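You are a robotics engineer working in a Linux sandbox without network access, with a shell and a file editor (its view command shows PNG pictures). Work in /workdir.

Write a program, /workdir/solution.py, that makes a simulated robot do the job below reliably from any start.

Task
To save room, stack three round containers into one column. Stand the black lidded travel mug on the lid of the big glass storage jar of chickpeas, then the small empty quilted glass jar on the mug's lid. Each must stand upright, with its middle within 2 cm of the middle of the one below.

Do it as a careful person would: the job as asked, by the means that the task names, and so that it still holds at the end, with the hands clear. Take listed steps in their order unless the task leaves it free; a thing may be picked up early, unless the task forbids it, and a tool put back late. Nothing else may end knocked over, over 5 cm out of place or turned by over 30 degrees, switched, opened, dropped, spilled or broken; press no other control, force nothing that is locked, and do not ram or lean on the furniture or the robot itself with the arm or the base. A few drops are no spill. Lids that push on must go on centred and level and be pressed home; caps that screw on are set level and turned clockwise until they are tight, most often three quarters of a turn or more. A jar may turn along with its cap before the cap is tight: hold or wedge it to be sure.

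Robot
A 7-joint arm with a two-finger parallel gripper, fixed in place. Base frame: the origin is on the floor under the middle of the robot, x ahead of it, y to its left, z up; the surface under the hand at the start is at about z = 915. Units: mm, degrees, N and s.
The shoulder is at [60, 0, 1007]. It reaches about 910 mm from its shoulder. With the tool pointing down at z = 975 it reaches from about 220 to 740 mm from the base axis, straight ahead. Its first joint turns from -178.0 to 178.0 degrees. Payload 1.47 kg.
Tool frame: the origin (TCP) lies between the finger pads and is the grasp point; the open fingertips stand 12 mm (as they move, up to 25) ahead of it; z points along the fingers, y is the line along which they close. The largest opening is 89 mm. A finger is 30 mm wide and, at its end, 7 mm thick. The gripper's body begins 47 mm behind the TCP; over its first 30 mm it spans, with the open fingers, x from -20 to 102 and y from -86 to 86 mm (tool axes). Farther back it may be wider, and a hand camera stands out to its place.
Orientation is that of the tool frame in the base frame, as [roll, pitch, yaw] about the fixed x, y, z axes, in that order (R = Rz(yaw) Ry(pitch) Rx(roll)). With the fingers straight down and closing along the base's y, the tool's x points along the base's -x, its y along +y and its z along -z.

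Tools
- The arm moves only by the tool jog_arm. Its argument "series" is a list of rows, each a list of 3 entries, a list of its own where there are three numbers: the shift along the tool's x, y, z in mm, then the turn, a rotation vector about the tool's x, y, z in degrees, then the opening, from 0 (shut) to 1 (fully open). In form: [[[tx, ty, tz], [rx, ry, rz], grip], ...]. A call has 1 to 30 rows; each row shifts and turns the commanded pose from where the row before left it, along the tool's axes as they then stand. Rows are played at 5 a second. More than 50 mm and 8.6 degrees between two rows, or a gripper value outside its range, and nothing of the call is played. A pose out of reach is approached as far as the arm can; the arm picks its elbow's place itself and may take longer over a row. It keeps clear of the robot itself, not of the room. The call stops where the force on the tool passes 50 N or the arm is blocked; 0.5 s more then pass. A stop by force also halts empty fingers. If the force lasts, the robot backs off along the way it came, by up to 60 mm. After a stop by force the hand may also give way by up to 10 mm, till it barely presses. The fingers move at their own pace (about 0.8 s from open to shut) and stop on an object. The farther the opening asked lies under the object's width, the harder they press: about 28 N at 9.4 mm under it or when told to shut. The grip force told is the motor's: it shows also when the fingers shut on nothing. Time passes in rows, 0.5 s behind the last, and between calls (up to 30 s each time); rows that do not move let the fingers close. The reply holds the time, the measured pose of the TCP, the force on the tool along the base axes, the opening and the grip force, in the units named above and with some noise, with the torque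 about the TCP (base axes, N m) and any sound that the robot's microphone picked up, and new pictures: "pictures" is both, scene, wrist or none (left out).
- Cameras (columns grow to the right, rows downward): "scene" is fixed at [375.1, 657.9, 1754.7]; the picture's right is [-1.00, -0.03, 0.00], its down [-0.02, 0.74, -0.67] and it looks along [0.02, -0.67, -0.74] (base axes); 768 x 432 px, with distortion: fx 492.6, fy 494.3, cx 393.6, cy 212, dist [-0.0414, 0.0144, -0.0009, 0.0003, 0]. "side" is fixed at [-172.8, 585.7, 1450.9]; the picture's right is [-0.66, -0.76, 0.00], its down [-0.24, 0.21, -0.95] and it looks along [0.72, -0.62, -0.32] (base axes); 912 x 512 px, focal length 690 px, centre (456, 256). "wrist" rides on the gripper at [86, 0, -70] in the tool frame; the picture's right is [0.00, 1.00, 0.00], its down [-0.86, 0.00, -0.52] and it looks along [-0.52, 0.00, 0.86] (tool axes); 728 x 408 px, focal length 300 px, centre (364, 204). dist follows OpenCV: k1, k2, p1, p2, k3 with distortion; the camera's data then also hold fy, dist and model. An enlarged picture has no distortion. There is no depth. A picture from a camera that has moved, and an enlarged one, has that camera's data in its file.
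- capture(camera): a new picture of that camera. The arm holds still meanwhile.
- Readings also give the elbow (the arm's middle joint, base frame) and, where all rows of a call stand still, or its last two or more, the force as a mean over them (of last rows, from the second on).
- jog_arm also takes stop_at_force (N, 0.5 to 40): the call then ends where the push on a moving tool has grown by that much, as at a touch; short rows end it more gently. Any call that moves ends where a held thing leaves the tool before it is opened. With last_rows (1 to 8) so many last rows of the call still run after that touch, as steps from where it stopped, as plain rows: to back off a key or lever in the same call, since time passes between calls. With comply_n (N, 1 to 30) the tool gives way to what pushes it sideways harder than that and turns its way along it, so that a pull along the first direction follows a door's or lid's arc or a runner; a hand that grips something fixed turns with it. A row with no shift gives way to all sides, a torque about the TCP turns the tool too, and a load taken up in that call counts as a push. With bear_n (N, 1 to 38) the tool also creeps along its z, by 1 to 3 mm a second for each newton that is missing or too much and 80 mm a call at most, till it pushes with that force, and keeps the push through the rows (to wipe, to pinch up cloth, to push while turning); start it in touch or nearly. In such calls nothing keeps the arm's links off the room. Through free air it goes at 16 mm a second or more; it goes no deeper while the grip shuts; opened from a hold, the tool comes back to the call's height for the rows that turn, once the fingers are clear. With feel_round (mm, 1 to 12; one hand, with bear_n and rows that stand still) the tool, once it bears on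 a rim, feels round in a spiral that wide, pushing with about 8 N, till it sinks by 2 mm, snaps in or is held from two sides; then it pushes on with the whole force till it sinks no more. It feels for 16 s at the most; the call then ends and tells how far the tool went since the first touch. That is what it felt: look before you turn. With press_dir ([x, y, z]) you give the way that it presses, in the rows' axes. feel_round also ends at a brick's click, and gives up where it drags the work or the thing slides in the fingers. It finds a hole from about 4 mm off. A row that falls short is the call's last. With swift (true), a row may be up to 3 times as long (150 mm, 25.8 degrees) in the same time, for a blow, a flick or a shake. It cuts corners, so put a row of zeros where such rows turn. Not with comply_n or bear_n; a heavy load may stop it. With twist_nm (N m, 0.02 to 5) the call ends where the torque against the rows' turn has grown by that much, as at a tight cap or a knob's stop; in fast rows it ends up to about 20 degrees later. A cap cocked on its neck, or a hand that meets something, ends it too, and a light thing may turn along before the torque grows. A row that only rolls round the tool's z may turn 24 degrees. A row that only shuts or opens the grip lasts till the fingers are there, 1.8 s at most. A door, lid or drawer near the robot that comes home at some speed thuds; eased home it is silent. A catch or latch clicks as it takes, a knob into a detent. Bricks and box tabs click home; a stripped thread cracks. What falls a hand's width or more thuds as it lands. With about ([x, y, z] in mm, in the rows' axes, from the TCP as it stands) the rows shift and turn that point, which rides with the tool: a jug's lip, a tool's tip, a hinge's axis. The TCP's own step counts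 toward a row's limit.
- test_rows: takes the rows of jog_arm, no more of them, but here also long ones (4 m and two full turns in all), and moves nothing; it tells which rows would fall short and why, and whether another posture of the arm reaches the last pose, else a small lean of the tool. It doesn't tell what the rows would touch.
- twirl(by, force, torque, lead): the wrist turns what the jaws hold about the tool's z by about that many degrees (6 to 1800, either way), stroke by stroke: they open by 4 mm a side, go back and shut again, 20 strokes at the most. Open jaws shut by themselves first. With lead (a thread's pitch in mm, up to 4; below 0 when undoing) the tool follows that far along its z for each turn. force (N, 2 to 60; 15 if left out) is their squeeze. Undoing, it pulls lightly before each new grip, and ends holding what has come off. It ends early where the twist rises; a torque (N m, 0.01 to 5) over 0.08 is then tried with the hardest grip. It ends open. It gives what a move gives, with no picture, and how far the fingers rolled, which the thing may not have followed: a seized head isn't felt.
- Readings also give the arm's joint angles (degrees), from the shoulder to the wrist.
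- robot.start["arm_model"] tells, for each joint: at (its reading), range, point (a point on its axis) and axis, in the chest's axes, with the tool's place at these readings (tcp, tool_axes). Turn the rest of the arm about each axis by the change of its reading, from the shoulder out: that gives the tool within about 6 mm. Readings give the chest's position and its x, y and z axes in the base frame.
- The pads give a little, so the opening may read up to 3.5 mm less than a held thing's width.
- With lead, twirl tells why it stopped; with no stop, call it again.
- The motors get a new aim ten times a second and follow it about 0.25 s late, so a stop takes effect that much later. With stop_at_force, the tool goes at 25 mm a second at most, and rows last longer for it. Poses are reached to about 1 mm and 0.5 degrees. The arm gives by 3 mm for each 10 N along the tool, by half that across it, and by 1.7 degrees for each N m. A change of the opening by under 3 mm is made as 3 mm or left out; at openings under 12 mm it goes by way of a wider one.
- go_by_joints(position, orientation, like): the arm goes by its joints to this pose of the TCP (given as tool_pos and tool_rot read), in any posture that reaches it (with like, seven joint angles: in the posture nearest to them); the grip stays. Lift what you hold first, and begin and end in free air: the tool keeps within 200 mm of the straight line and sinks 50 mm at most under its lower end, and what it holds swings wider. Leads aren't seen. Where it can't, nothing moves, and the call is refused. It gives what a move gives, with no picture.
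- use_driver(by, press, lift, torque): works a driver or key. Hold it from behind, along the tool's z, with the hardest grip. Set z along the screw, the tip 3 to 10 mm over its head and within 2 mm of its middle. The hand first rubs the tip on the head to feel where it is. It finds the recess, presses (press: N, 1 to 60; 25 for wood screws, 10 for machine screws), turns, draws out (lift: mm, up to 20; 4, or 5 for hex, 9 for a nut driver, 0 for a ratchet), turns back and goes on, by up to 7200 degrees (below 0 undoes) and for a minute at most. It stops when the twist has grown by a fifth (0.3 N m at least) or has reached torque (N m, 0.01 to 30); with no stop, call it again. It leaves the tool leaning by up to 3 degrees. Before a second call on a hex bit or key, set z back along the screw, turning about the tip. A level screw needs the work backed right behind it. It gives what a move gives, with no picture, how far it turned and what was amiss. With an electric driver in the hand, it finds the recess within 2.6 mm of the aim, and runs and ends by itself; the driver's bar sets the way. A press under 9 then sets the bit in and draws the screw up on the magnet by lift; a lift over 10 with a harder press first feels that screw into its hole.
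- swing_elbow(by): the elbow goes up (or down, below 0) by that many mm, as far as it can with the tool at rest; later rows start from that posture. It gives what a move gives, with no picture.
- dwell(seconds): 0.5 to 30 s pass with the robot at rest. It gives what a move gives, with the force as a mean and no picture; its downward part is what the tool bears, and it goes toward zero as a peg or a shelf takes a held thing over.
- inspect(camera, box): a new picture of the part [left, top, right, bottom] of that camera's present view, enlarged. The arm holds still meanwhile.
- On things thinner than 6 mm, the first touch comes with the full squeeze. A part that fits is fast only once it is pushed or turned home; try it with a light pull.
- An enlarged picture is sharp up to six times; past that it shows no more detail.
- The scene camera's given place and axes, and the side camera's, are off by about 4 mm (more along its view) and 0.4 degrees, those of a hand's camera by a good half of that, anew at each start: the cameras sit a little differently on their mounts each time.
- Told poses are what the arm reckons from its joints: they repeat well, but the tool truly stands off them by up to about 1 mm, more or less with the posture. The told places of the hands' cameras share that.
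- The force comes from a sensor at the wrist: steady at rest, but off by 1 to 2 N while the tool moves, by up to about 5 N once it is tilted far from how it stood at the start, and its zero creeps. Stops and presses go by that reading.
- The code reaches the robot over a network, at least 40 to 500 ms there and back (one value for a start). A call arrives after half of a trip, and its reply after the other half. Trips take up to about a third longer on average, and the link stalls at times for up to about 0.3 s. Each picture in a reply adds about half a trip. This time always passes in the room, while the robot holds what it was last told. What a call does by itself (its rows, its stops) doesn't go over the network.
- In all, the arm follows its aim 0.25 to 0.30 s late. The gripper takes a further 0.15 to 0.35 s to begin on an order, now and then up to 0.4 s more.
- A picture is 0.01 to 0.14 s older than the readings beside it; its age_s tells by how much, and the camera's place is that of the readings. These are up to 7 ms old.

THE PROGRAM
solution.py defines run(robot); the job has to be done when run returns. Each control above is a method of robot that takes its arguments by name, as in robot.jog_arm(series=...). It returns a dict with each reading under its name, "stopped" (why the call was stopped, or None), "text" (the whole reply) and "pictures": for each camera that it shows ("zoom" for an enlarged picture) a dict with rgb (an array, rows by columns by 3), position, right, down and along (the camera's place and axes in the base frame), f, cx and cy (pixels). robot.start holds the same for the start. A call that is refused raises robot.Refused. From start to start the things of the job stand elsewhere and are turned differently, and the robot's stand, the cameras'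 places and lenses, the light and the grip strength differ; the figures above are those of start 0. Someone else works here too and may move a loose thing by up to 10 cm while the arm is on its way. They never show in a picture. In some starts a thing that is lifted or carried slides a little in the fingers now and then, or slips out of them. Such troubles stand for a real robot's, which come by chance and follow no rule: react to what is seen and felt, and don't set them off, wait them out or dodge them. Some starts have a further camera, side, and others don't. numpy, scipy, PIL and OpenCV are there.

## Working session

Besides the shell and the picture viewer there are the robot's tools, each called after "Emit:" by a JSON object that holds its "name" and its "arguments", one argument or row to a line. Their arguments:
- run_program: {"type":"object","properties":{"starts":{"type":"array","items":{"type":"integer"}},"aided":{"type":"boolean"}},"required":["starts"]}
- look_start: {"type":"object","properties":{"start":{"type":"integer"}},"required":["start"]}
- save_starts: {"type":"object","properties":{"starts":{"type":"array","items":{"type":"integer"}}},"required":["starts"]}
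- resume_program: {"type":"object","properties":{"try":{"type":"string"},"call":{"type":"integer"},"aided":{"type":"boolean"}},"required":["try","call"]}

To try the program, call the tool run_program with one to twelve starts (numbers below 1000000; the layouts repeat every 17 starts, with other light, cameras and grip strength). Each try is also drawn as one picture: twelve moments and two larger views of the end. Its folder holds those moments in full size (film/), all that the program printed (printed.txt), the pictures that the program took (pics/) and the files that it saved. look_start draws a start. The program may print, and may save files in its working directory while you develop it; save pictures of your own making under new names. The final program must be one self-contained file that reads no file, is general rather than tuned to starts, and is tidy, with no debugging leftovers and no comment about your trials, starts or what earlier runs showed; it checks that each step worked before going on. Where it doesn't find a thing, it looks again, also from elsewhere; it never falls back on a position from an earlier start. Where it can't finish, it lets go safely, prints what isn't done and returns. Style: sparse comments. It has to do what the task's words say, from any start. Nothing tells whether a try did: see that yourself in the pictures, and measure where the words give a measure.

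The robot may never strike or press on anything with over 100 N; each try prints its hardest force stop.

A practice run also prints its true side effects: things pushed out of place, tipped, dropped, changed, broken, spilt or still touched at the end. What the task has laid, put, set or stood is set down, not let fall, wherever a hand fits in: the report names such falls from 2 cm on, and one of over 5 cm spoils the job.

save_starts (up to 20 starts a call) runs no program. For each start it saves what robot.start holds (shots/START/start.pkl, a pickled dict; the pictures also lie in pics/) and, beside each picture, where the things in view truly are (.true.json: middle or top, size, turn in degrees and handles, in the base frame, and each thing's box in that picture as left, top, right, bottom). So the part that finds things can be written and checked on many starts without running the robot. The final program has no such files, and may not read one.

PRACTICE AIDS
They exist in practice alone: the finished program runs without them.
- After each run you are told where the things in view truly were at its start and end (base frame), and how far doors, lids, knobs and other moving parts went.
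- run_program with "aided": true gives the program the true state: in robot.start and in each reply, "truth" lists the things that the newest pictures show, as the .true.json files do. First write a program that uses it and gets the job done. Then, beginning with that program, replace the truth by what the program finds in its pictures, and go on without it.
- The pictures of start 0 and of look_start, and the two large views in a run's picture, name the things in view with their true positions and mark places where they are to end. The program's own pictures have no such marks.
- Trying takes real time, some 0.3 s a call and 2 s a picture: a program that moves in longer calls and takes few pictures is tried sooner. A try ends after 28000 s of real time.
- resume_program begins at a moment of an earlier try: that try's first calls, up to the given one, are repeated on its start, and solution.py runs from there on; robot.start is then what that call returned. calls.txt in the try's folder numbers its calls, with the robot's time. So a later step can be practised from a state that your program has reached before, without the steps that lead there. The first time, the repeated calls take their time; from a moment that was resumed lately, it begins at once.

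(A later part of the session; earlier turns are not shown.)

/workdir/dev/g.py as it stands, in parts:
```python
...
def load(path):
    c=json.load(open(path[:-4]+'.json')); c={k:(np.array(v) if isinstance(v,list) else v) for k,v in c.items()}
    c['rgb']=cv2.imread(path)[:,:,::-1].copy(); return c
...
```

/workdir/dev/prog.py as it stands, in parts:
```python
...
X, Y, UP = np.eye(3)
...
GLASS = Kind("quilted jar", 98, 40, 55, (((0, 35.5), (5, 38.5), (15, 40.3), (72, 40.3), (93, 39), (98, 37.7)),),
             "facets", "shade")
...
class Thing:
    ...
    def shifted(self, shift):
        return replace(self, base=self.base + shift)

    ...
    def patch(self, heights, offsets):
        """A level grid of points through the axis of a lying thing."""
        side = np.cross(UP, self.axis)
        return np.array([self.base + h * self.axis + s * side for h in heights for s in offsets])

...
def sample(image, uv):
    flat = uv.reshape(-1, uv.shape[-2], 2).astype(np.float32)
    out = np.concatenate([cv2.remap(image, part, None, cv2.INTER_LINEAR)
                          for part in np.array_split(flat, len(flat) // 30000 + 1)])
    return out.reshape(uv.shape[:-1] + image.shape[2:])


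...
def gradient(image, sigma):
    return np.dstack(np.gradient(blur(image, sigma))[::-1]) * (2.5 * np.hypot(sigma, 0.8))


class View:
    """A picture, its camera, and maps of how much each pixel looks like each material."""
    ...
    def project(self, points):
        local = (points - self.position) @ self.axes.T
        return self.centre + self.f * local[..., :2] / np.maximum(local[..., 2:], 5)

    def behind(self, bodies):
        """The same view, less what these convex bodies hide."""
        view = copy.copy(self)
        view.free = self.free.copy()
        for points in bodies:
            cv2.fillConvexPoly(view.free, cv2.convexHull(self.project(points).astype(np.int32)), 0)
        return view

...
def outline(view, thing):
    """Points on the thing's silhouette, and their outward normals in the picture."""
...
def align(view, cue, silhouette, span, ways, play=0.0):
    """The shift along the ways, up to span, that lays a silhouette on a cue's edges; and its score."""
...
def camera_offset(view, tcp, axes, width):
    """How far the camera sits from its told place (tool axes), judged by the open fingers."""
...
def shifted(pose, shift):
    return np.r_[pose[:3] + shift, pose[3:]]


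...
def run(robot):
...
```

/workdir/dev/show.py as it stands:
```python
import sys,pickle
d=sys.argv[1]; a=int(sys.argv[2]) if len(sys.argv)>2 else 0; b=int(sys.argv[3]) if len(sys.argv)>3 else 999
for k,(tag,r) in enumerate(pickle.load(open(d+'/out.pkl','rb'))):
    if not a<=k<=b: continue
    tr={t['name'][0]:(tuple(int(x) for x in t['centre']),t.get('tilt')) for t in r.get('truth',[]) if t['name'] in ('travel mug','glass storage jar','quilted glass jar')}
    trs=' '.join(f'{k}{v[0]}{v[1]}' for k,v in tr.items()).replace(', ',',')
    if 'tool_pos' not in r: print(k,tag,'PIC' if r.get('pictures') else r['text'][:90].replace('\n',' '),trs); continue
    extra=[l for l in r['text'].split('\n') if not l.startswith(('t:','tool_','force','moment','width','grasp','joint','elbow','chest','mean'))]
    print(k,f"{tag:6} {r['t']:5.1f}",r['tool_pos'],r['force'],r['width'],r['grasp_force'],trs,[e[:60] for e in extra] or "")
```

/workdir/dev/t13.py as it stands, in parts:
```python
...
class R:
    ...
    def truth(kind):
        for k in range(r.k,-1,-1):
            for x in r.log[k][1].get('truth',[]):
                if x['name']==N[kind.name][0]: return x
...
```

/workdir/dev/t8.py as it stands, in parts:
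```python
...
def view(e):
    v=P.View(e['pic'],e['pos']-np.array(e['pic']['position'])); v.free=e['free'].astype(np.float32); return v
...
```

```bash
cd /workdir/dev; python - <<'EOF'
import pickle
log=pickle.load(open('../runs/036_start3/out.pkl','rb'))
for t in log[58][1]['truth']:
    if 'jar' in t['name'] or 'travel' in t['name']: print(t)
print(log[61][1]['text']); print(log[60][1]['text'])
EOF
cat t14.py | head -50
```

```text
{'name': 'travel mug', 'centre': [526.0, -37.0, 1171.0], 'size': [80.0, 78.0, 153.0], 'yaw': -31.0, 'tilt': 0, 'foot_top_z': [1095.0, 1248.0]}
{'name': 'glass storage jar', 'centre': [528.0, -43.0, 997.0], 'size': [100.0, 100.0, 164.0], 'yaw': -8.0, 'tilt': 0, 'foot_top_z': [915.0, 1079.0]}
{'name': 'quilted glass jar', 'centre': [440.0, -246.0, 1382.0], 'size': [81.0, 79.0, 98.0], 'yaw': -30.0, 'tilt': 9, 'foot_top_z': [1325.0, 1439.0]}
t: 322.9
tool_pos: [521.5, -38.5, 1332.5]
tool_rot: [-178.3, -81.9, 23.9]
force: [0.5, -1.2, -0.5]
moment: [0.01, 0.15, 0.18]
width: 78.0
grasp_force: 21.1
joint angles: [65.5, -68.0, -48.2, 127.3, -50.6, 23.5, 4.9]
elbow: [-11.9, -252.0, 1148.9]
joints allow a turn about the tool's z of: [250.0, -190.0]
chest position: [-0.3, 0.1, 1007.2]
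chest axes: [[1.0, 0.0, 0.0], [0.0, 1.0, 0.0], [0.0, 0.0, 1.0]]
heard: pop
stopped in row 24: the force on the tool changed by as much as was asked; the commanded pose now lies on the row's line, as far along as the tool got
t: 317.1
tool_pos: [521.2, -38.8, 1349.4]
tool_rot: [178.3, -82.0, 27.4]
force: [1.0, -1.4, -2.1]
moment: [0.03, 0.12, 0.23]
width: 78.0
grasp_force: 21.6
joint angles: [66.8, -67.3, -46.8, 124.6, -49.9, 25.6, 4.6]
elbow: [-6.1, -251.0, 1153.0]
joints allow a turn about the tool's z of: [250.0, -190.0]
chest position: [-0.3, 0.1, 1007.2]
chest axes: [[1.0, 0.0, 0.0], [0.0, 1.0, 0.0], [0.0, 0.0, 1.0]]
from t10 import *
import t10
def m1(v,h,mode):
    v=copy.copy(v); v.free=np.zeros_like(v.free); v.free[3:-3,3:-3]=1
    g=np.linalg.norm(gradient(v.shade,0.8),axis=-1)
    cue={'shade':v.shade,'rough':blur(np.minimum(g,0.25),2)*4,'facets':v.facets,
         'open':cv2.morphologyEx(cv2.morphologyEx(np.minimum(g,0.2)*5,cv2.MORPH_CLOSE,np.ones((9,9))),cv2.MORPH_OPEN,np.ones((11,11)))}[mode]
    side=np.cross(h.axis,v.axes[0]); side=unit(side)
    shift,score=align(v,cue,lambda by:outline(v,h.shifted(by-20*h.axis)),25,[h.axis,0.4*side],play=1.0)
    return 20-shift@h.axis
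D=[(n,v,Grip(GLASS,round(p[5])).held(p),t) for n,v,p,t in inhand()]
T=np.array([(h.middle-t['centre'])[2] for n,v,h,t in D]); print(len(D),np.sort(T)[-14:])
for mode in 'shade','rough','facets','open':
    M=np.array([m1(v,h,mode) for n,v,h,t in D]); e=M-T
    print(mode,np.percentile(e,[0,5,50,95,100]),'still max',M[T<8].max().round(1),'slid',M[np.argsort(T)[-10:]])
```

```bash
cd /workdir/dev; cat > t16.py <<'EOF'
import sys,glob,pickle,numpy as np,prog
from prog import *
out=[]
for f in sorted(glob.glob('../runs/0[23]*/out.pkl')):
    log=pickle.load(open(f,'rb'))
    last=None; truth={}; off=(np.zeros(3),0.3); done=0; grasp=None
    for k,(tag,r) in enumerate(log):
        if 'tool_pos' in r: last=r
        for t in r.get('truth',[]): truth[t['name']]=t
        if last is None or 'quilted glass jar' not in truth: continue
        axes=Rotation.from_euler('xyz',last['tool_rot'],degrees=True).as_matrix()
        g=truth['quilted glass jar']
        if tag=='pick/fingers/stay': grasp=(axes,g,np.array(last['tool_pos']))
        p=(r.get('pictures') or {}).get('wrist')
        if p is None or k==0: continue
        if last['width']>86 and not done:
            o,s=camera_offset(View(p),np.array(last['tool_pos']),axes,last['width']); done=1
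            if s>.3: off=(o,s)
        if tag=='place/held_well' and grasp and np.linalg.norm(np.array(g['centre'])-last['tool_pos'])<70:
            out.append(dict(run=f.split('/')[2],k=k,tag=tag,pic=p,offset=axes@off[0],pos=np.array(last['tool_pos']),axes=axes,width=last['width'],g=g,grasp=grasp))
print(len(out))
pickle.dump(out,open('hand.pkl','wb'))
for o in out: print(o['run'],o['k'],o['grasp'][1]['tilt'],round(np.degrees(np.arcsin(-o['axes'][2,2]))),o['g']['tilt'],((o['g']['centre']-o['pos'])@o['axes']).round(0))
EOF
python t16.py
```

```text
18
021_start115 58 0 50 1 [-16.   0.  20.]
021_start14 61 0 45 0 [-19.  -1.  20.]
021_start16 86 89 8 10 [-4.  1. 11.]
021_start16 112 0 50 0 [-16.   0.  23.]
021_start25 48 0 50 1 [-16.   1.  21.]
021_start3 66 0 50 1 [-19.   1.  22.]
021_start30 59 0 50 0 [-17.  -1.  20.]
021_start36 47 0 50 1 [-17.   1.  19.]
021_start47 48 0 50 0 [-18.  -1.  22.]
021_start76 48 0 50 0 [-15.  -0.  21.]
026_start3 56 89 0 7 [-9. -0.  4.]
027_start47 59 89 0 15 [-10.  -1.   4.]
029_start76 58 89 0 11 [-6. -1. 10.]
029_start76 84 0 50 1 [-19.  -0.  23.]
033_start30 112 89 8 8 [-13.   1.   7.]
034_start115 58 89 8 7 [-9. -0. 10.]
036_start3 58 89 8 9 [-8. -1. 11.]
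036_start3 98 0 50 1 [-17.   2.  21.]
```

```bash
cd /workdir/dev; cat > t17.py <<'EOF'
import sys,pickle,numpy as np,prog
from prog import *
np.set_printoptions(precision=1,suppress=True,linewidth=200)
D=pickle.load(open('top.pkl','rb'))
def hulls(o):
    finger = np.array([(x, o['width'] / 2 + y, z) for x in (-18, 18) for y, z in ((-2, 15), (11, 15), (-3, -30), (22, -30), (-15, -47), (45, -47))])
    return [o['pos'] + (finger * [1, side, 1]) @ o['axes'].T for side in (-1, 1)]
def rough(v):
    g=np.linalg.norm(gradient(v.shade,0.8),axis=-1)
    return cv2.morphologyEx(cv2.morphologyEx(np.minimum(g,0.2)*5,cv2.MORPH_CLOSE,np.ones((7,7))),cv2.MORPH_OPEN,np.ones((9,9)))
modes={'shade':lambda v:v.shade,'facets':lambda v:v.facets,'sum':lambda v:v.shade+v.facets,'sum.5':lambda v:v.shade+.5*v.facets,'rough':rough}
rng=np.random.default_rng(0); R={m:[] for m in modes}; names=[]
for o in D:
    if o['tag'] in('grip',) or 'zoom' in o['tag']: continue
    v=View(o['pic'],o['offset']).behind(hulls(o))
    a=rng.uniform(0,6.3); t=Thing(GLASS,np.r_[o['g'][:2]+12*np.array([np.cos(a),np.sin(a)]),1270],UP)
    names.append((o['run'],o['k'],o['tag']))
    for m,c in modes.items():
        sh,sc=align(v,c(v),lambda by:outline(v,t.shifted(by)),18,(X,Y),play=1.2)
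        R[m].append((np.linalg.norm((t.base+sh-o['g'])[:2]),sc))
for m in modes:
    r=np.array(R[m]); print(m,'err',np.percentile(r[:,0],[50,90,95,100]),'score',(100*np.percentile(r[:,1],[0,5,10,50])),(r[:,0]>5).sum())
for i,n in enumerate(names):
    if any(R[m][i][0]>5 or R[m][i][1]<.27 for m in ('shade','sum','facets')): print(n,[(round(R[m][i][0]),round(float(R[m][i][1]),2)) for m in modes])
EOF
python t17.py
```

```text
shade err [ 1.2  8.5  9.9 23. ] score [ 0.5 19.2 23.1 44.7] 20
facets err [ 1.1  9.7 10.3 31.8] score [ 0.8 31.2 36.2 52.9] 16
sum err [ 1.2  8.6  9.1 19. ] score [ 2.  30.7 35.4 56.4] 18
sum.5 err [ 1.2  8.   8.6 24.4] score [ 1.6 25.5 30.6 55.7] 19
rough err [ 0.9  8.8 10.  20.3] score [ 2.6 26.3 29.  49.5] 13
('004_start1', 34, 'back') [(6, 0.35), (6, 0.46), (6, 0.51), (6, 0.48), (3, 0.35)]
('004_start4', 34, 'back') [(3, 0.24), (6, 0.38), (3, 0.35), (3, 0.32), (0, 0.26)]
('004_start7', 34, 'back') [(4, 0.35), (4, 0.39), (5, 0.42), (4, 0.4), (2, 0.33)]
('005_start13', 34, 'back') [(8, 0.25), (10, 0.5), (8, 0.52), (8, 0.43), (10, 0.52)]
('005_start14', 30, 'back') [(8, 0.24), (10, 0.48), (9, 0.49), (8, 0.4), (11, 0.49)]
('005_start2', 30, 'back') [(10, 0.23), (11, 0.33), (10, 0.36), (10, 0.32), (5, 0.36)]
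('005_start9', 40, 'back') [(9, 0.24), (10, 0.46), (9, 0.5), (9, 0.43), (4, 0.36)]
('006_start10', 33, 'back') [(8, 0.24), (10, 0.47), (9, 0.54), (9, 0.46), (10, 0.38)]
('006_start12', 32, 'back') [(7, 0.38), (10, 0.46), (9, 0.51), (9, 0.49), (10, 0.39)]
('006_start15', 32, 'back') [(8, 0.32), (10, 0.46), (9, 0.47), (8, 0.43), (9, 0.38)]
('006_start16', 32, 'back') [(9, 0.24), (11, 0.36), (10, 0.4), (9, 0.35), (11, 0.33)]
('006_start5', 32, 'back') [(9, 0.25), (9, 0.36), (8, 0.39), (8, 0.34), (10, 0.33)]
('006_start6', 32, 'back') [(7, 0.26), (10, 0.43), (9, 0.44), (8, 0.4), (10, 0.31)]
('006_start8', 32, 'back') [(5, 0.32), (9, 0.38), (7, 0.44), (7, 0.4), (9, 0.3)]
('006_start9', 36, 'back') [(7, 0.25), (10, 0.46), (9, 0.48), (8, 0.42), (3, 0.39)]
('026_start3', 65, 'place/track') [(4, 0.31), (1, 0.4), (8, 0.46), (8, 0.43), (6, 0.45)]
('033_start30', 121, 'place/track') [(5, 0.22), (2, 0.34), (5, 0.32), (5, 0.3), (1, 0.33)]
('033_start30', 123, 'place/track') [(10, 0.23), (1, 0.31), (1, 0.3), (1, 0.28), (1, 0.28)]
('033_start30', 124, 'find/spot') [(10, 0.23), (1, 0.31), (2, 0.31), (2, 0.27), (0, 0.28)]
('033_start30', 126, 'find/spot') [(1, 0.25), (1, 0.38), (2, 0.42), (1, 0.36), (1, 0.32)]
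('034_start115', 67, 'place/track') [(23, 0.2), (2, 0.37), (5, 0.37), (7, 0.31), (0, 0.27)]
('034_start115', 69, 'place/track') [(19, 0.2), (1, 0.43), (2, 0.35), (2, 0.24), (0, 0.27)]
('034_start115', 70, 'find/spot') [(19, 0.2), (1, 0.44), (1, 0.36), (2, 0.26), (0, 0.26)]
('034_start115', 72, 'find/spot') [(2, 0.14), (0, 0.37), (1, 0.3), (1, 0.26), (1, 0.29)]
('034_start115', 77, 'find/spot') [(2, 0.11), (1, 0.3), (1, 0.23), (1, 0.19), (1, 0.23)]
('034_start115', 79, 'find/spot') [(16, 0.07), (17, 0.01), (16, 0.07), (16, 0.07), (20, 0.03)]
('034_start115', 84, 'find/spot') [(7, 0.0), (32, 0.03), (19, 0.02), (24, 0.02), (10, 0.03)]
('034_start115', 86, 'find/spot') [(2, 0.05), (1, 0.47), (1, 0.33), (1, 0.23), (1, 0.31)]
```

```bash
cd /workdir/dev; cat t13.py; ls ../shots | wc -l; cat t9.py | head -40; cat ld.py
```

```text
import sys,pickle,numpy as np,cv2,importlib,io,contextlib,glob,collections
from multiprocessing import Pool
np.set_printoptions(precision=1,suppress=True,linewidth=200)
class R:
    class Refused(Exception): pass
    def __init__(s,log): s.log=log; s.k=0; s.start=log[0][1]
    def __getattr__(s,n):
        def f(**kw):
            s.k+=1
            if s.k>=len(s.log): raise SystemExit
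            return s.log[s.k][1]
        return f
def one(d):
    P=importlib.reload(importlib.import_module(sys.argv[1])); r=R(pickle.load(open(d+'/out.pkl','rb'))); out=[]; depth=[0]
    N={'storage jar':('glass storage jar',82),'travel mug':('travel mug',76.5),'quilted jar':('quilted glass jar',49)}
    def truth(kind):
        for k in range(r.k,-1,-1):
            for x in r.log[k][1].get('truth',[]):
                if x['name']==N[kind.name][0]: return x
    def wrap(name):
        g=getattr(P,name)
        def h(view,a,*b,**k):
            depth[0]+=1; t=g(view,a,*b,**k); depth[0]-=1
            if not depth[0]:
                kind=a if name=='search' else a.kind; T=truth(kind); c=np.array(T['centre']); tag=r.log[r.k][0]
                if name=='slide': out.append((d[-9:],r.k,name,tag,kind.name,round(t,1),round((a.middle-c)@a.axis,1),T['tilt']))
                elif t: out.append((d[-9:],r.k,name,tag,kind.name,round(float(np.linalg.norm((t.base+t.axis*N[kind.name][1]-c))),1),round(float(t.score),2),t.upright))
            return t
        setattr(P,name,h)
    for n in 'search','refit','slide': wrap(n)
    try:
        with contextlib.redirect_stdout(io.StringIO()): P.run(r)
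    except (SystemExit,KeyError): pass
    return out
if __name__=='__main__':
    with Pool(4) as p: O=sum(p.map(one,[d for a in sys.argv[2:] for d in sorted(glob.glob('../runs/'+a))]),[])
    G=collections.defaultdict(list)
    for o in O: G[o[2],o[3],o[4]].append(o)
    for k,v in sorted(G.items()):
        if k[0]=='slide': print(k,[(float(o[5]),float(o[6])) for o in v]); continue
        g=[o for o in v if o[5]<12]; b=[(o[0],o[1],o[5],o[6]) for o in v if o[5]>=12]
        print(k,len(g),'err',np.percentile([o[5] for o in g],[50,100]) if g else '','low scores',sorted(o[6] for o in g)[:5],'false',sorted(b,key=lambda x:-x[3])[:4])
17
from ld import *
for n,v,t in [*samples(('far','over','over59')),*old()]:
    G=guesses(v,GLASS,955,[level(a) for a in range(0,180,12)]); U=guesses(v,GLASS,964,[UP])
    c=np.array(t['centre']); f=lambda G:[(round(apart(r.middle,c)),round(float(g.score),2),round(float(r.score),2),round(float(np.sqrt(g.score*max(r.score,0))),2)) for g in G for r in [refit(v,g,21)]]
    print(n,t['tilt'],f(G),'|',f(U)[:2])
import pickle,glob,numpy as np, prog as P, cv2
from prog import *
np.set_printoptions(precision=1,suppress=True,linewidth=200)
def mk(d):
    finger=np.array([(x,d['width']/2+y,z) for x in(-18,18) for y,z in((-2,15),(11,15),(-3,-30),(22,-30),(-15,-47),(45,-47))])
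    b=[d['pose'][:3]+(finger*[1,s,1])@d['axes'].T for s in(-1,1)]
    for k in JAR,MUG: b.append(Thing(k,d['known'][k.name],UP).rings(((0,k.profile[0][1]),*k.profile),24,2))
    return View(d['pic'],d['offset']).behind(b)
def samples(tags):
    for f in sorted(glob.glob('/workdir/runs/013_*/lying.pkl')):
        D=pickle.load(open(f,'rb')); t=[t for d in D for t in d['truth'] if t['name']=='quilted glass jar'][-1]
        for d in D:
            if d['tag'] in tags: yield f.split('/')[-2][4:]+d['tag'],mk(d),t
def old():
    for e in pickle.load(open('/workdir/runs/012_start66/vis.pkl','rb')):
        if e['truth']['tilt']>20 and e['k']<80:
            v=View(e['pic'],e['pos']-np.array(e['pic']['position'])); v.free=e['free'].astype(np.float32); yield f"66:{e['k']}",v,e['truth']
if __name__=='__main__':
    from mont import mont
    ims=[]
    for n,v,t in [*samples(('far','over')),*old()]:
        G=guesses(v,GLASS,955,[level(a) for a in range(0,360,20)])
        print(n,t['tilt'],[(round(apart(g.middle,np.array(t['centre']))),round(float(g.score),2)) for g in G])
        if 'over' not in n: ims.append(np.dstack([v.facets*255]*3).astype(np.uint8)); cv2.circle(ims[-1],v.project(np.array(t['centre'])).astype(int),40,(0,0,255))
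    mont(ims[:12],'/tmp/v.png',3,290)
```

```bash
cd /workdir/dev; cat > t18.py <<'EOF'
import sys,glob,pickle,numpy as np,prog
from prog import *
from multiprocessing import Pool
np.set_printoptions(precision=2,suppress=True,linewidth=200)
def hulls(pos,axes,w):
    finger = np.array([(x, w / 2 + y, z) for x in (-18, 18) for y, z in ((-2, 15), (11, 15), (-3, -30), (22, -30), (-15, -47), (45, -47))])
    return [pos + (finger * [1, side, 1]) @ axes.T for side in (-1, 1)]
def one(f):
    log=pickle.load(open(f,'rb')); out=[]
    if not isinstance(log,list) or any(len(e)!=2 for e in log): return out
    last=None; truth={}; off=np.zeros(3); done=0; rng=np.random.default_rng(0)
    for k,(tag,r) in enumerate(log):
        if 'tool_pos' in r: last=r
        for t in r.get('truth',[]): truth[t['name']]=t
        p=(r.get('pictures') or {}).get('wrist')
        if p is None or last is None or 'quilted glass jar' not in truth or k==0 or last['width']<86: continue
        axes=Rotation.from_euler('xyz',last['tool_rot'],degrees=True).as_matrix(); pos=np.array(last['tool_pos'])
        g=truth['quilted glass jar']; c=np.array(g['centre'])
        if not done:
            o,s=camera_offset(View(p),pos,axes,last['width']); done=1
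            if s>.3: off=o
        if g.get('tilt',0)>3: continue
        if tag.endswith('track') and np.linalg.norm(c-pos)<140: grp='top' if c[2]>1300 else 'near'
        elif tag.startswith('find') and 'zoom' not in tag and c[2]<1000: grp='far'
        else: continue
        v=View(p,axes@off).behind(hulls(pos,axes,last['width']))
        if sample(v.free,v.project(c)[None,None])[0,0]<1: continue
        for d in 10,70:
            a=rng.uniform(0,6.3); t=Thing(GLASS,np.r_[c[:2]+d*np.array([np.cos(a),np.sin(a)]),c[2]-49],UP); row=[]
            for cue in v.shade,v.facets:
                sh,sc=align(v,cue,lambda by:outline(v,t.shifted(by)),18,(X,Y),play=1.2)
                row+=[np.linalg.norm((t.base+sh-c)[:2]),sc]
            out.append((f.split('/')[2],k,grp,d,row))
    return out
with Pool(2) as p: O=sum(p.map(one,sorted(glob.glob('../runs/*/out.pkl'))),[])
pickle.dump(O,open('/tmp/t18.pkl','wb'))
for grp in 'near','top','far':
    r=np.array([o[4] for o in O if o[2]==grp and o[3]==10]); n=np.array([o[4] for o in O if o[2]==grp and o[3]==70])
    print(grp,len(r))
    for name,e,s,ns in ('shade',r[:,0],r[:,1],n[:,1]),('facets',r[:,2],r[:,3],n[:,3]),('max',np.where(r[:,1]>r[:,3],r[:,0],r[:,2]),r[:,[1,3]].max(1),n[:,[1,3]].max(1)):
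        print('  ',name,'err',np.percentile(e,[50,90,98,100]),'score',np.percentile(s,[0,2,10,50]),'neg',np.percentile(ns,[50,90,98,100]))
EOF
time python t18.py
```

```text
near 115
   shade err [ 1.14  1.9   2.96 17.57] score [0.3  0.31 0.38 0.57] neg [0.01 0.04 0.06 0.12]
   facets err [ 1.17  2.34  3.84 17.85] score [0.44 0.45 0.49 0.57] neg [0.03 0.06 0.08 0.13]
   max err [ 1.16  2.34  3.08 17.57] score [0.49 0.49 0.53 0.61] neg [0.03 0.06 0.09 0.13]
top 53
   shade err [0.97 1.72 4.53 4.59] score [0.18 0.22 0.31 0.54] neg [0.01 0.05 0.09 0.1 ]
   facets err [0.97 1.7  2.45 3.3 ] score [0.3  0.34 0.41 0.55] neg [0.03 0.09 0.1  0.12]
   max err [0.94 1.57 2.45 3.3 ] score [0.3  0.34 0.42 0.58] neg [0.03 0.09 0.1  0.12]
far 288
   shade err [2.2  3.37 4.86 7.08] score [0.11 0.38 0.43 0.58] neg [0.02 0.06 0.1  0.26]
   facets err [ 2.72  6.35 10.07 15.15] score [0.2  0.22 0.27 0.32] neg [0.03 0.08 0.15 0.18]
   max err [2.19 3.37 4.97 6.68] score [0.2  0.38 0.43 0.58] neg [0.04 0.09 0.15 0.26]
real	0m26.031s
user	0m47.248s
sys	0m2.618s
```

```bash
cd /workdir/dev; grep -h examine ../runs/030_*/printed.txt; python show.py ../runs/033_start30 0 125 | cut -c1-190 | sed -n '28,100p'; cat ../runs/033_start30/printed.txt
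```

```text
examine quilted jar [571. 323. 955.] 0.4 [(np.float64(0.13), 1.1), (np.float64(0.13), 1.3)]
examine quilted jar [570. 342. 955.] 0.41 [(np.float64(0.15), 1.2), (np.float64(0.15), 1.4)]
examine quilted jar [786. 612. 955.] 0.39 [(np.float64(0.11), 10.0), (np.float64(0.09), 3.6)]
examine quilted jar [836. 528. 955.] 0.38 [(np.float64(0.1), 3.7), (np.float64(0.11), 3.5)]
examine quilted jar [784. 600. 955.] 0.43 [(np.float64(0.13), 3.7), (np.float64(0.12), 3.5)]
27 place/release 331.3 [588.4, 3.1, 1229.1] [0.0, 0.4, 0.1] 88.9 0.1 t(651,-40,1171)0 g(651,-41,997)0 q(490,81,955)89 
28 place/track PIC t(651,-40,1171)0 g(651,-41,997)0 q(490,81,955)89
29 place  334.0 [507.2, -30.3, 1330.3] [-0.1, 0.0, -0.1] 88.9 0.0 t(651,-40,1171)0 g(651,-41,997)0 q(490,81,955)89 
30 find/spot PIC t(651,-40,1171)0 g(651,-41,997)0 q(490,81,955)89
31 find/spot PIC t(651,-40,1171)0 g(651,-41,997)0 q(490,81,955)89
32 find/spot 339.4 [359.1, 57.6, 1329.7] [-0.5, -0.4, -0.3] 88.9 0.1 t(651,-40,1171)0 g(651,-41,997)0 q(490,81,955)89 
33 find/spot PIC t(651,-40,1171)0 g(651,-41,997)0 q(490,81,955)89
34 find/examine 343.8 [452.9, 77.3, 1329.9] [-0.4, -1.3, -0.1] 88.9 0.0 t(651,-40,1171)0 g(651,-41,997)0 q(490,81,955)89 
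35 find/examine/zoom PIC t(651,-40,1171)0 g(651,-41,997)0 q(490,81,955)89
36 find/examine/zoom PIC t(651,-40,1171)0 g(651,-41,997)0 q(490,81,955)89
37 pick/choose_plan/reaches every row is in reach t(651,-40,1171)0 g(651,-41,997)0 q(490,81,955)89
38 pick/choose_plan/reaches every row is in reach t(651,-40,1171)0 g(651,-41,997)0 q(490,81,955)89
39 pick   346.6 [452.5, 76.7, 1330.2] [0.0, -0.5, -0.1] 88.9 0.2 t(651,-40,1171)0 g(651,-41,997)0 q(490,81,955)89 
40 pick   348.9 [473.0, 80.5, 1390.0] [0.0, -0.3, -0.2] 88.9 0.0 t(651,-40,1171)0 g(651,-41,997)0 q(490,81,955)89 
41 pick   351.2 [472.4, 80.0, 1299.7] [-0.1, -0.5, 0.3] 88.9 0.1 t(651,-40,1171)0 g(651,-41,997)0 q(490,81,955)89 
42 pick   353.2 [472.5, 79.2, 1130.2] [-0.1, -0.6, 0.4] 88.9 0.2 t(651,-40,1171)0 g(651,-41,997)0 q(490,81,955)89 
43 pick   355.9 [472.4, 79.6, 1129.7] [-0.1, -0.4, -0.1] 88.9 0.1 t(651,-40,1171)0 g(651,-41,997)0 q(490,81,955)89 
44 pick   357.2 [495.7, 101.1, 1059.3] [-0.2, -1.3, 0.8] 88.9 0.1 t(651,-40,1171)0 g(651,-41,997)0 q(490,81,955)89 
45 pick/track PIC t(651,-40,1171)0 g(651,-41,997)0 q(490,81,955)89
46 pick   358.9 [494.6, 94.7, 1019.7] [-0.1, -1.0, 0.5] 88.9 0.0 t(651,-40,1171)0 g(651,-41,997)0 q(490,81,955)89 
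47 pick/track PIC t(651,-40,1171)0 g(651,-41,997)0 q(490,81,955)89
48 pick   362.6 [491.1, 85.6, 959.6] [-0.1, -0.7, 0.1] 88.9 0.0 t(651,-40,1171)0 g(651,-41,997)0 q(490,81,955)89 
49 pick/fingers/stay 364.4 [491.1, 85.7, 959.8] [0.0, -0.6, 0.1] 77.7 25.8 t(651,-40,1171)0 g(651,-41,997)0 q(489,81,955)89 
50 pick   366.2 [494.1, 93.7, 1012.0] [0.5, -0.7, 0.4] 50.8 2.1 t(651,-40,1171)0 g(651,-41,997)0 q(498,106,955)89 ['stopped in row 6: the held thing left the tool; the commande']
51 free_hand/fingers/stay 369.8 [496.4, 93.4, 1019.3] [0.0, -0.4, 0.1] 88.9 0.1 t(651,-40,1171)0 g(651,-41,997)0 q(518,98,955)89 
52 free_hand 371.8 [471.3, 80.3, 1123.3] [-0.3, -0.6, -0.2] 88.9 0.1 t(651,-40,1171)0 g(651,-41,997)0 q(518,98,955)89 
53 free_hand 374.5 [472.5, 80.2, 1130.1] [0.0, -0.4, 0.1] 88.9 0.1 t(651,-40,1171)0 g(651,-41,997)0 q(518,98,955)89 
54 free_hand 377.0 [472.1, 79.6, 1299.8] [-0.3, -0.3, -0.3] 88.9 0.1 t(651,-40,1171)0 g(651,-41,997)0 q(518,98,955)89 
55 free_hand 379.3 [472.0, 79.8, 1390.1] [-0.3, -0.3, -0.1] 88.9 0.0 t(651,-40,1171)0 g(651,-41,997)0 q(518,98,955)89 
56 find/spot PIC t(651,-40,1171)0 g(651,-41,997)0 q(518,98,955)89
57 find/spot PIC t(651,-40,1171)0 g(651,-41,997)0 q(518,98,955)89
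58 find/spot 384.4 [374.6, 68.3, 1389.9] [-0.3, 0.0, -0.6] 88.9 0.1 t(651,-40,1171)0 g(651,-41,997)0 q(518,98,955)89 
59 find/spot PIC t(651,-40,1171)0 g(651,-41,997)0 q(518,98,955)89
60 find/examine 389.6 [480.4, 90.8, 1330.5] [-0.4, -0.6, -0.1] 88.9 0.1 t(651,-40,1171)0 g(651,-41,997)0 q(518,98,955)89 
61 find/examine/zoom PIC t(651,-40,1171)0 g(651,-41,997)0 q(518,98,955)89
62 find/examine/zoom PIC t(651,-40,1171)0 g(651,-41,997)0 q(518,98,955)89
63 pick/choose_plan/reaches every row is in reach t(651,-40,1171)0 g(651,-41,997)0 q(518,98,955)89
64 pick/choose_plan/reaches every row is in reach t(651,-40,1171)0 g(651,-41,997)0 q(518,98,955)89
65 pick   393.3 [480.6, 91.1, 1328.9] [-0.4, -0.8, 0.2] 88.9 0.1 t(651,-40,1171)0 g(651,-41,997)0 q(518,98,955)89 
66 pick   395.6 [470.7, 90.4, 1390.4] [-0.4, 0.0, 0.2] 88.9 0.0 t(651,-40,1171)0 g(651,-41,997)0 q(518,98,955)89 
67 pick   397.9 [469.9, 89.5, 1300.0] [-0.3, -0.4, 0.7] 88.9 0.1 t(651,-40,1171)0 g(651,-41,997)0 q(518,98,955)89 
68 pick   399.8 [470.3, 87.8, 1130.0] [-0.3, -0.7, 0.5] 88.9 0.2 t(651,-40,1171)0 g(651,-41,997)0 q(518,98,955)89 
69 pick   402.6 [470.0, 90.1, 1129.7] [-0.5, -0.6, 0.2] 88.9 0.1 t(651,-40,1171)0 g(651,-41,997)0 q(518,98,955)89 
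70 pick   404.1 [525.1, 117.3, 1059.8] [-0.4, -0.6, 0.6] 88.9 0.1 t(651,-40,1171)0 g(651,-41,997)0 q(518,98,955)89 
71 pick/track PIC t(651,-40,1171)0 g(651,-41,997)0 q(518,98,955)89
72 pick   405.8 [522.6, 110.8, 1018.3] [0.0, -0.6, 0.5] 88.9 0.1 t(651,-40,1171)0 g(651,-41,997)0 q(518,98,955)89 
73 pick/track PIC t(651,-40,1171)0 g(651,-41,997)0 q(518,98,955)89
74 pick   409.5 [518.8, 103.8, 960.4] [-0.4, -0.6, 0.4] 88.9 0.1 t(651,-40,1171)0 g(651,-41,997)0 q(518,98,955)89 
75 pick/fingers/stay 411.5 [518.8, 103.9, 960.5] [-0.2, -0.4, 0.4] 79.4 25.8 t(651,-40,1171)0 g(651,-41,997)0 q(517,98,954)90 
76 pick   414.2 [524.7, 115.1, 1058.4] [-0.1, -0.4, -1.6] 79.4 25.5 t(651,-40,1171)0 g(651,-41,997)0 q(522,109,1052)89 
77 pick/held_well PIC t(651,-40,1171)0 g(651,-41,997)0 q(522,109,1052)89
78 pick/withdraw 416.4 [470.6, 88.5, 1128.8] [0.2, -0.7, 0.1] 25.2 1.9 t(651,-40,1171)0 g(651,-41,997)0 q(599,205,955)89 ['stopped in row 4: the held thing left the tool; the commande']
79 free_hand/fingers/stay 418.7 [470.5, 88.5, 1128.7] [-0.2, -0.5, -0.2] 88.5 0.1 t(651,-40,1171)0 g(651,-41,997)0 q(597,207,955)89 
80 free_hand 419.7 [470.8, 89.4, 1130.5] [-0.3, -0.4, 0.0] 88.5 0.0 t(651,-40,1171)0 g(651,-41,997)0 q(597,207,955)89 
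81 free_hand 422.4 [470.8, 89.1, 1130.7] [-0.5, -0.4, -0.3] 88.5 0.0 t(651,-40,1171)0 g(651,-41,997)0 q(597,207,955)89 
82 free_hand 424.9 [469.9, 91.1, 1300.1] [0.0, -0.5, 0.3] 88.5 0.2 t(651,-40,1171)0 g(651,-41,997)0 q(597,207,955)89 
83 free_hand 427.2 [470.5, 89.7, 1389.5] [-0.7, -0.3, -0.1] 88.5 0.0 t(651,-40,1171)0 g(651,-41,997)0 q(597,207,955)89 
84 find/spot PIC t(651,-40,1171)0 g(651,-41,997)0 q(597,207,955)89
85 find/spot PIC t(651,-40,1171)0 g(651,-41,997)0 q(597,207,955)89
86 find/spot 432.4 [459.7, 155.7, 1389.6] [-0.2, -0.4, 0.4] 88.5 0.0 t(651,-40,1171)0 g(651,-41,997)0 q(597,207,955)89 
87 find/spot PIC t(651,-40,1171)0 g(651,-41,997)0 q(597,207,955)89
88 find/examine 436.9 [561.9, 195.9, 1329.5] [-0.4, -0.2, -0.1] 88.5 0.0 t(651,-40,1171)0 g(651,-41,997)0 q(597,207,955)89 
89 find/examine/zoom PIC t(651,-40,1171)0 g(651,-41,997)0 q(597,207,955)89
90 find/examine/zoom PIC t(651,-40,1171)0 g(651,-41,997)0 q(597,207,955)89
91 pick/choose_plan/reaches every row is in reach t(651,-40,1171)0 g(651,-41,997)0 q(597,207,955)89
92 pick/choose_plan/reaches every row is in reach t(651,-40,1171)0 g(651,-41,997)0 q(597,207,955)89
93 pick   439.7 [561.6, 195.9, 1329.7] [-0.3, -0.2, 0.1] 88.5 0.1 t(651,-40,1171)0 g(651,-41,997)0 q(597,207,955)89 
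94 pick   442.1 [451.2, 152.7, 1389.7] [-0.3, 0.0, -0.2] 88.5 0.0 t(651,-40,1171)0 g(651,-41,997)0 q(597,207,955)89 
95 pick   444.5 [451.1, 152.3, 1301.0] [-0.4, -0.1, 0.2] 88.5 0.0 t(651,-40,1171)0 g(651,-41,997)0 q(597,207,955)89 
96 pick   446.6 [450.6, 152.7, 1129.1] [-0.2, -0.6, 0.1] 88.5 0.0 t(651,-40,1171)0 g(651,-41,997)0 q(597,207,955)89 
97 pick   448.1 [451.1, 153.0, 1130.7] [-0.2, -0.6, -0.1] 88.5 0.1 t(651,-40,1171)0 g(651,-41,997)0 q(597,207,955)89 
98 pick   450.3 [610.6, 223.1, 1058.4] [-1.2, -0.7, 0.0] 88.5 0.0 t(651,-40,1171)0 g(651,-41,997)0 q(597,207,955)89 
99 pick/track PIC t(651,-40,1171)0 g(651,-41,997)0 q(597,207,955)89
The travel mug stands on the storage jar, 0 mm off its middle.
The quilted jar: it slipped out of the fingers.
The quilted jar: it slipped out of the fingers.
The quilted jar: it is not seen on the travel mug.
The quilted jar stands on the travel mug, 5 mm off its middle.
The column stands.
```

```bash
cd /workdir/dev; cp prog.py prog_v3.py; cat > t19.py <<'EOF'
import sys,pickle,numpy as np,glob,io,contextlib,prog
from prog import *
class R:
    class Refused(Exception): pass
    def __init__(s,log): s.log=log; s.k=0; s.start=log[0][1]
    def __getattr__(s,n):
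        def f(**kw):
            s.k+=1
            if s.k>=len(s.log): raise SystemExit
            return s.log[s.k][1]
        return f
Q=prog.quilting; out=[]; pics=[]
def q(view,t):
    v=Q(view,t); T=[x for x in r.log[r.k][1].get('truth',[]) if x['name']=='quilted glass jar']
    e=round(float(np.linalg.norm(t.middle-T[0]['centre']))) if T else None
    out.append((d[-11:],r.k,e,round(float(t.score),2),round(100*float(v),1),round(float(sample(view.facets,view.project(t.patch(range(6,60,3),range(-26,27,3)))[None]).mean()),2))); return v
prog.quilting=q
for d in sorted(glob.glob('../runs/02[6-9]*')+glob.glob('../runs/03[1-6]*')):
    r=R(pickle.load(open(d+'/out.pkl','rb')))
    try:
        with contextlib.redirect_stdout(io.StringIO()): prog.run(r)
    except (SystemExit,KeyError): pass
for a,b in zip(out[::2],out[1::2]): print(a,b[2:])
EOF
time python t19.py
```

```text
('032_start66', 42, 2, 0.42, 3.5, 0.21) (2, 0.38, 1.6, 0.15)
('032_start66', 53, 2, 0.42, 3.4, 0.21) (2, 0.38, 1.5, 0.14)
('032_start66', 64, 2, 0.42, 3.4, 0.21) (2, 0.38, 1.4, 0.14)
('032_start66', 75, 2, 0.42, 3.4, 0.2) (2, 0.38, 1.5, 0.14)
('032_start66', 88, 2, 0.42, 3.4, 0.21) (2, 0.38, 1.5, 0.14)
('032_start66', 99, 2, 0.42, 3.3, 0.2) (2, 0.38, 1.5, 0.14)
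('032_start66', 110, 2, 0.42, 3.4, 0.21) (2, 0.38, 1.5, 0.14)
('032_start66', 129, 620, 0.09, 3.2, 0.09) (660, 0.12, 3.4, 0.15)
('032_start66', 136, 2, 0.42, 3.3, 0.21) (2, 0.38, 1.5, 0.14)
('032_start66', 147, 2, 0.42, 3.4, 0.21) (2, 0.38, 1.6, 0.14)
('032_start66', 166, 2, 0.39, 1.5, 0.15) (2, 0.42, 3.4, 0.21)
('032_start66', 177, 2, 0.42, 3.4, 0.21) (2, 0.38, 1.5, 0.14)
('032_start66', 196, 674, 0.14, 3.2, 0.12) (680, 0.13, 6.8, 0.18)
('032_start66', 207, 2, 0.42, 3.3, 0.21) (2, 0.38, 1.4, 0.14)
('032_start66', 218, 2, 0.42, 3.2, 0.21) (2, 0.38, 1.4, 0.14)
('033_start30', 36, 2, 0.49, 3.7, 0.23) (3, 0.42, 1.8, 0.15)
('033_start30', 62, 2, 0.49, 3.8, 0.26) (2, 0.43, 1.5, 0.18)
('033_start30', 90, 3, 0.49, 3.6, 0.26) (3, 0.43, 1.6, 0.15)
('34_start115', 36, 3, 0.37, 3.9, 0.28) (4, 0.33, 1.8, 0.3)
('34_start115', 75, 543, 0.16, 1.3, 0.0) (543, 0.16, 1.3, 0.01)
('34_start115', 82, 541, 0.15, 1.3, 0.0) (541, 0.15, 1.2, 0.01)
('34_start115', 89, 208, 0.08, 1.7, 0.0) (205, 0.09, 1.2, 0.0)
('035_start76', 38, 2, 0.47, 5.3, 0.25) (3, 0.43, 1.4, 0.15)
('035_start76', 72, 61390, 0.15, 3.9, 0.09) (61388, 0.14, 11.4, 0.07)
('035_start76', 81, 61390, 0.17, 4.3, 0.11) (61390, 0.14, 11.9, 0.1)
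('035_start76', 111, 61388, 0.15, 10.6, 0.03) (61388, 0.13, 4.8, 0.06)
('/036_start3', 36, 1, 0.42, 4.4, 0.2) (1, 0.37, 1.1, 0.11)
real	4m14.451s
user	4m14.778s
sys	0m7.052s
```

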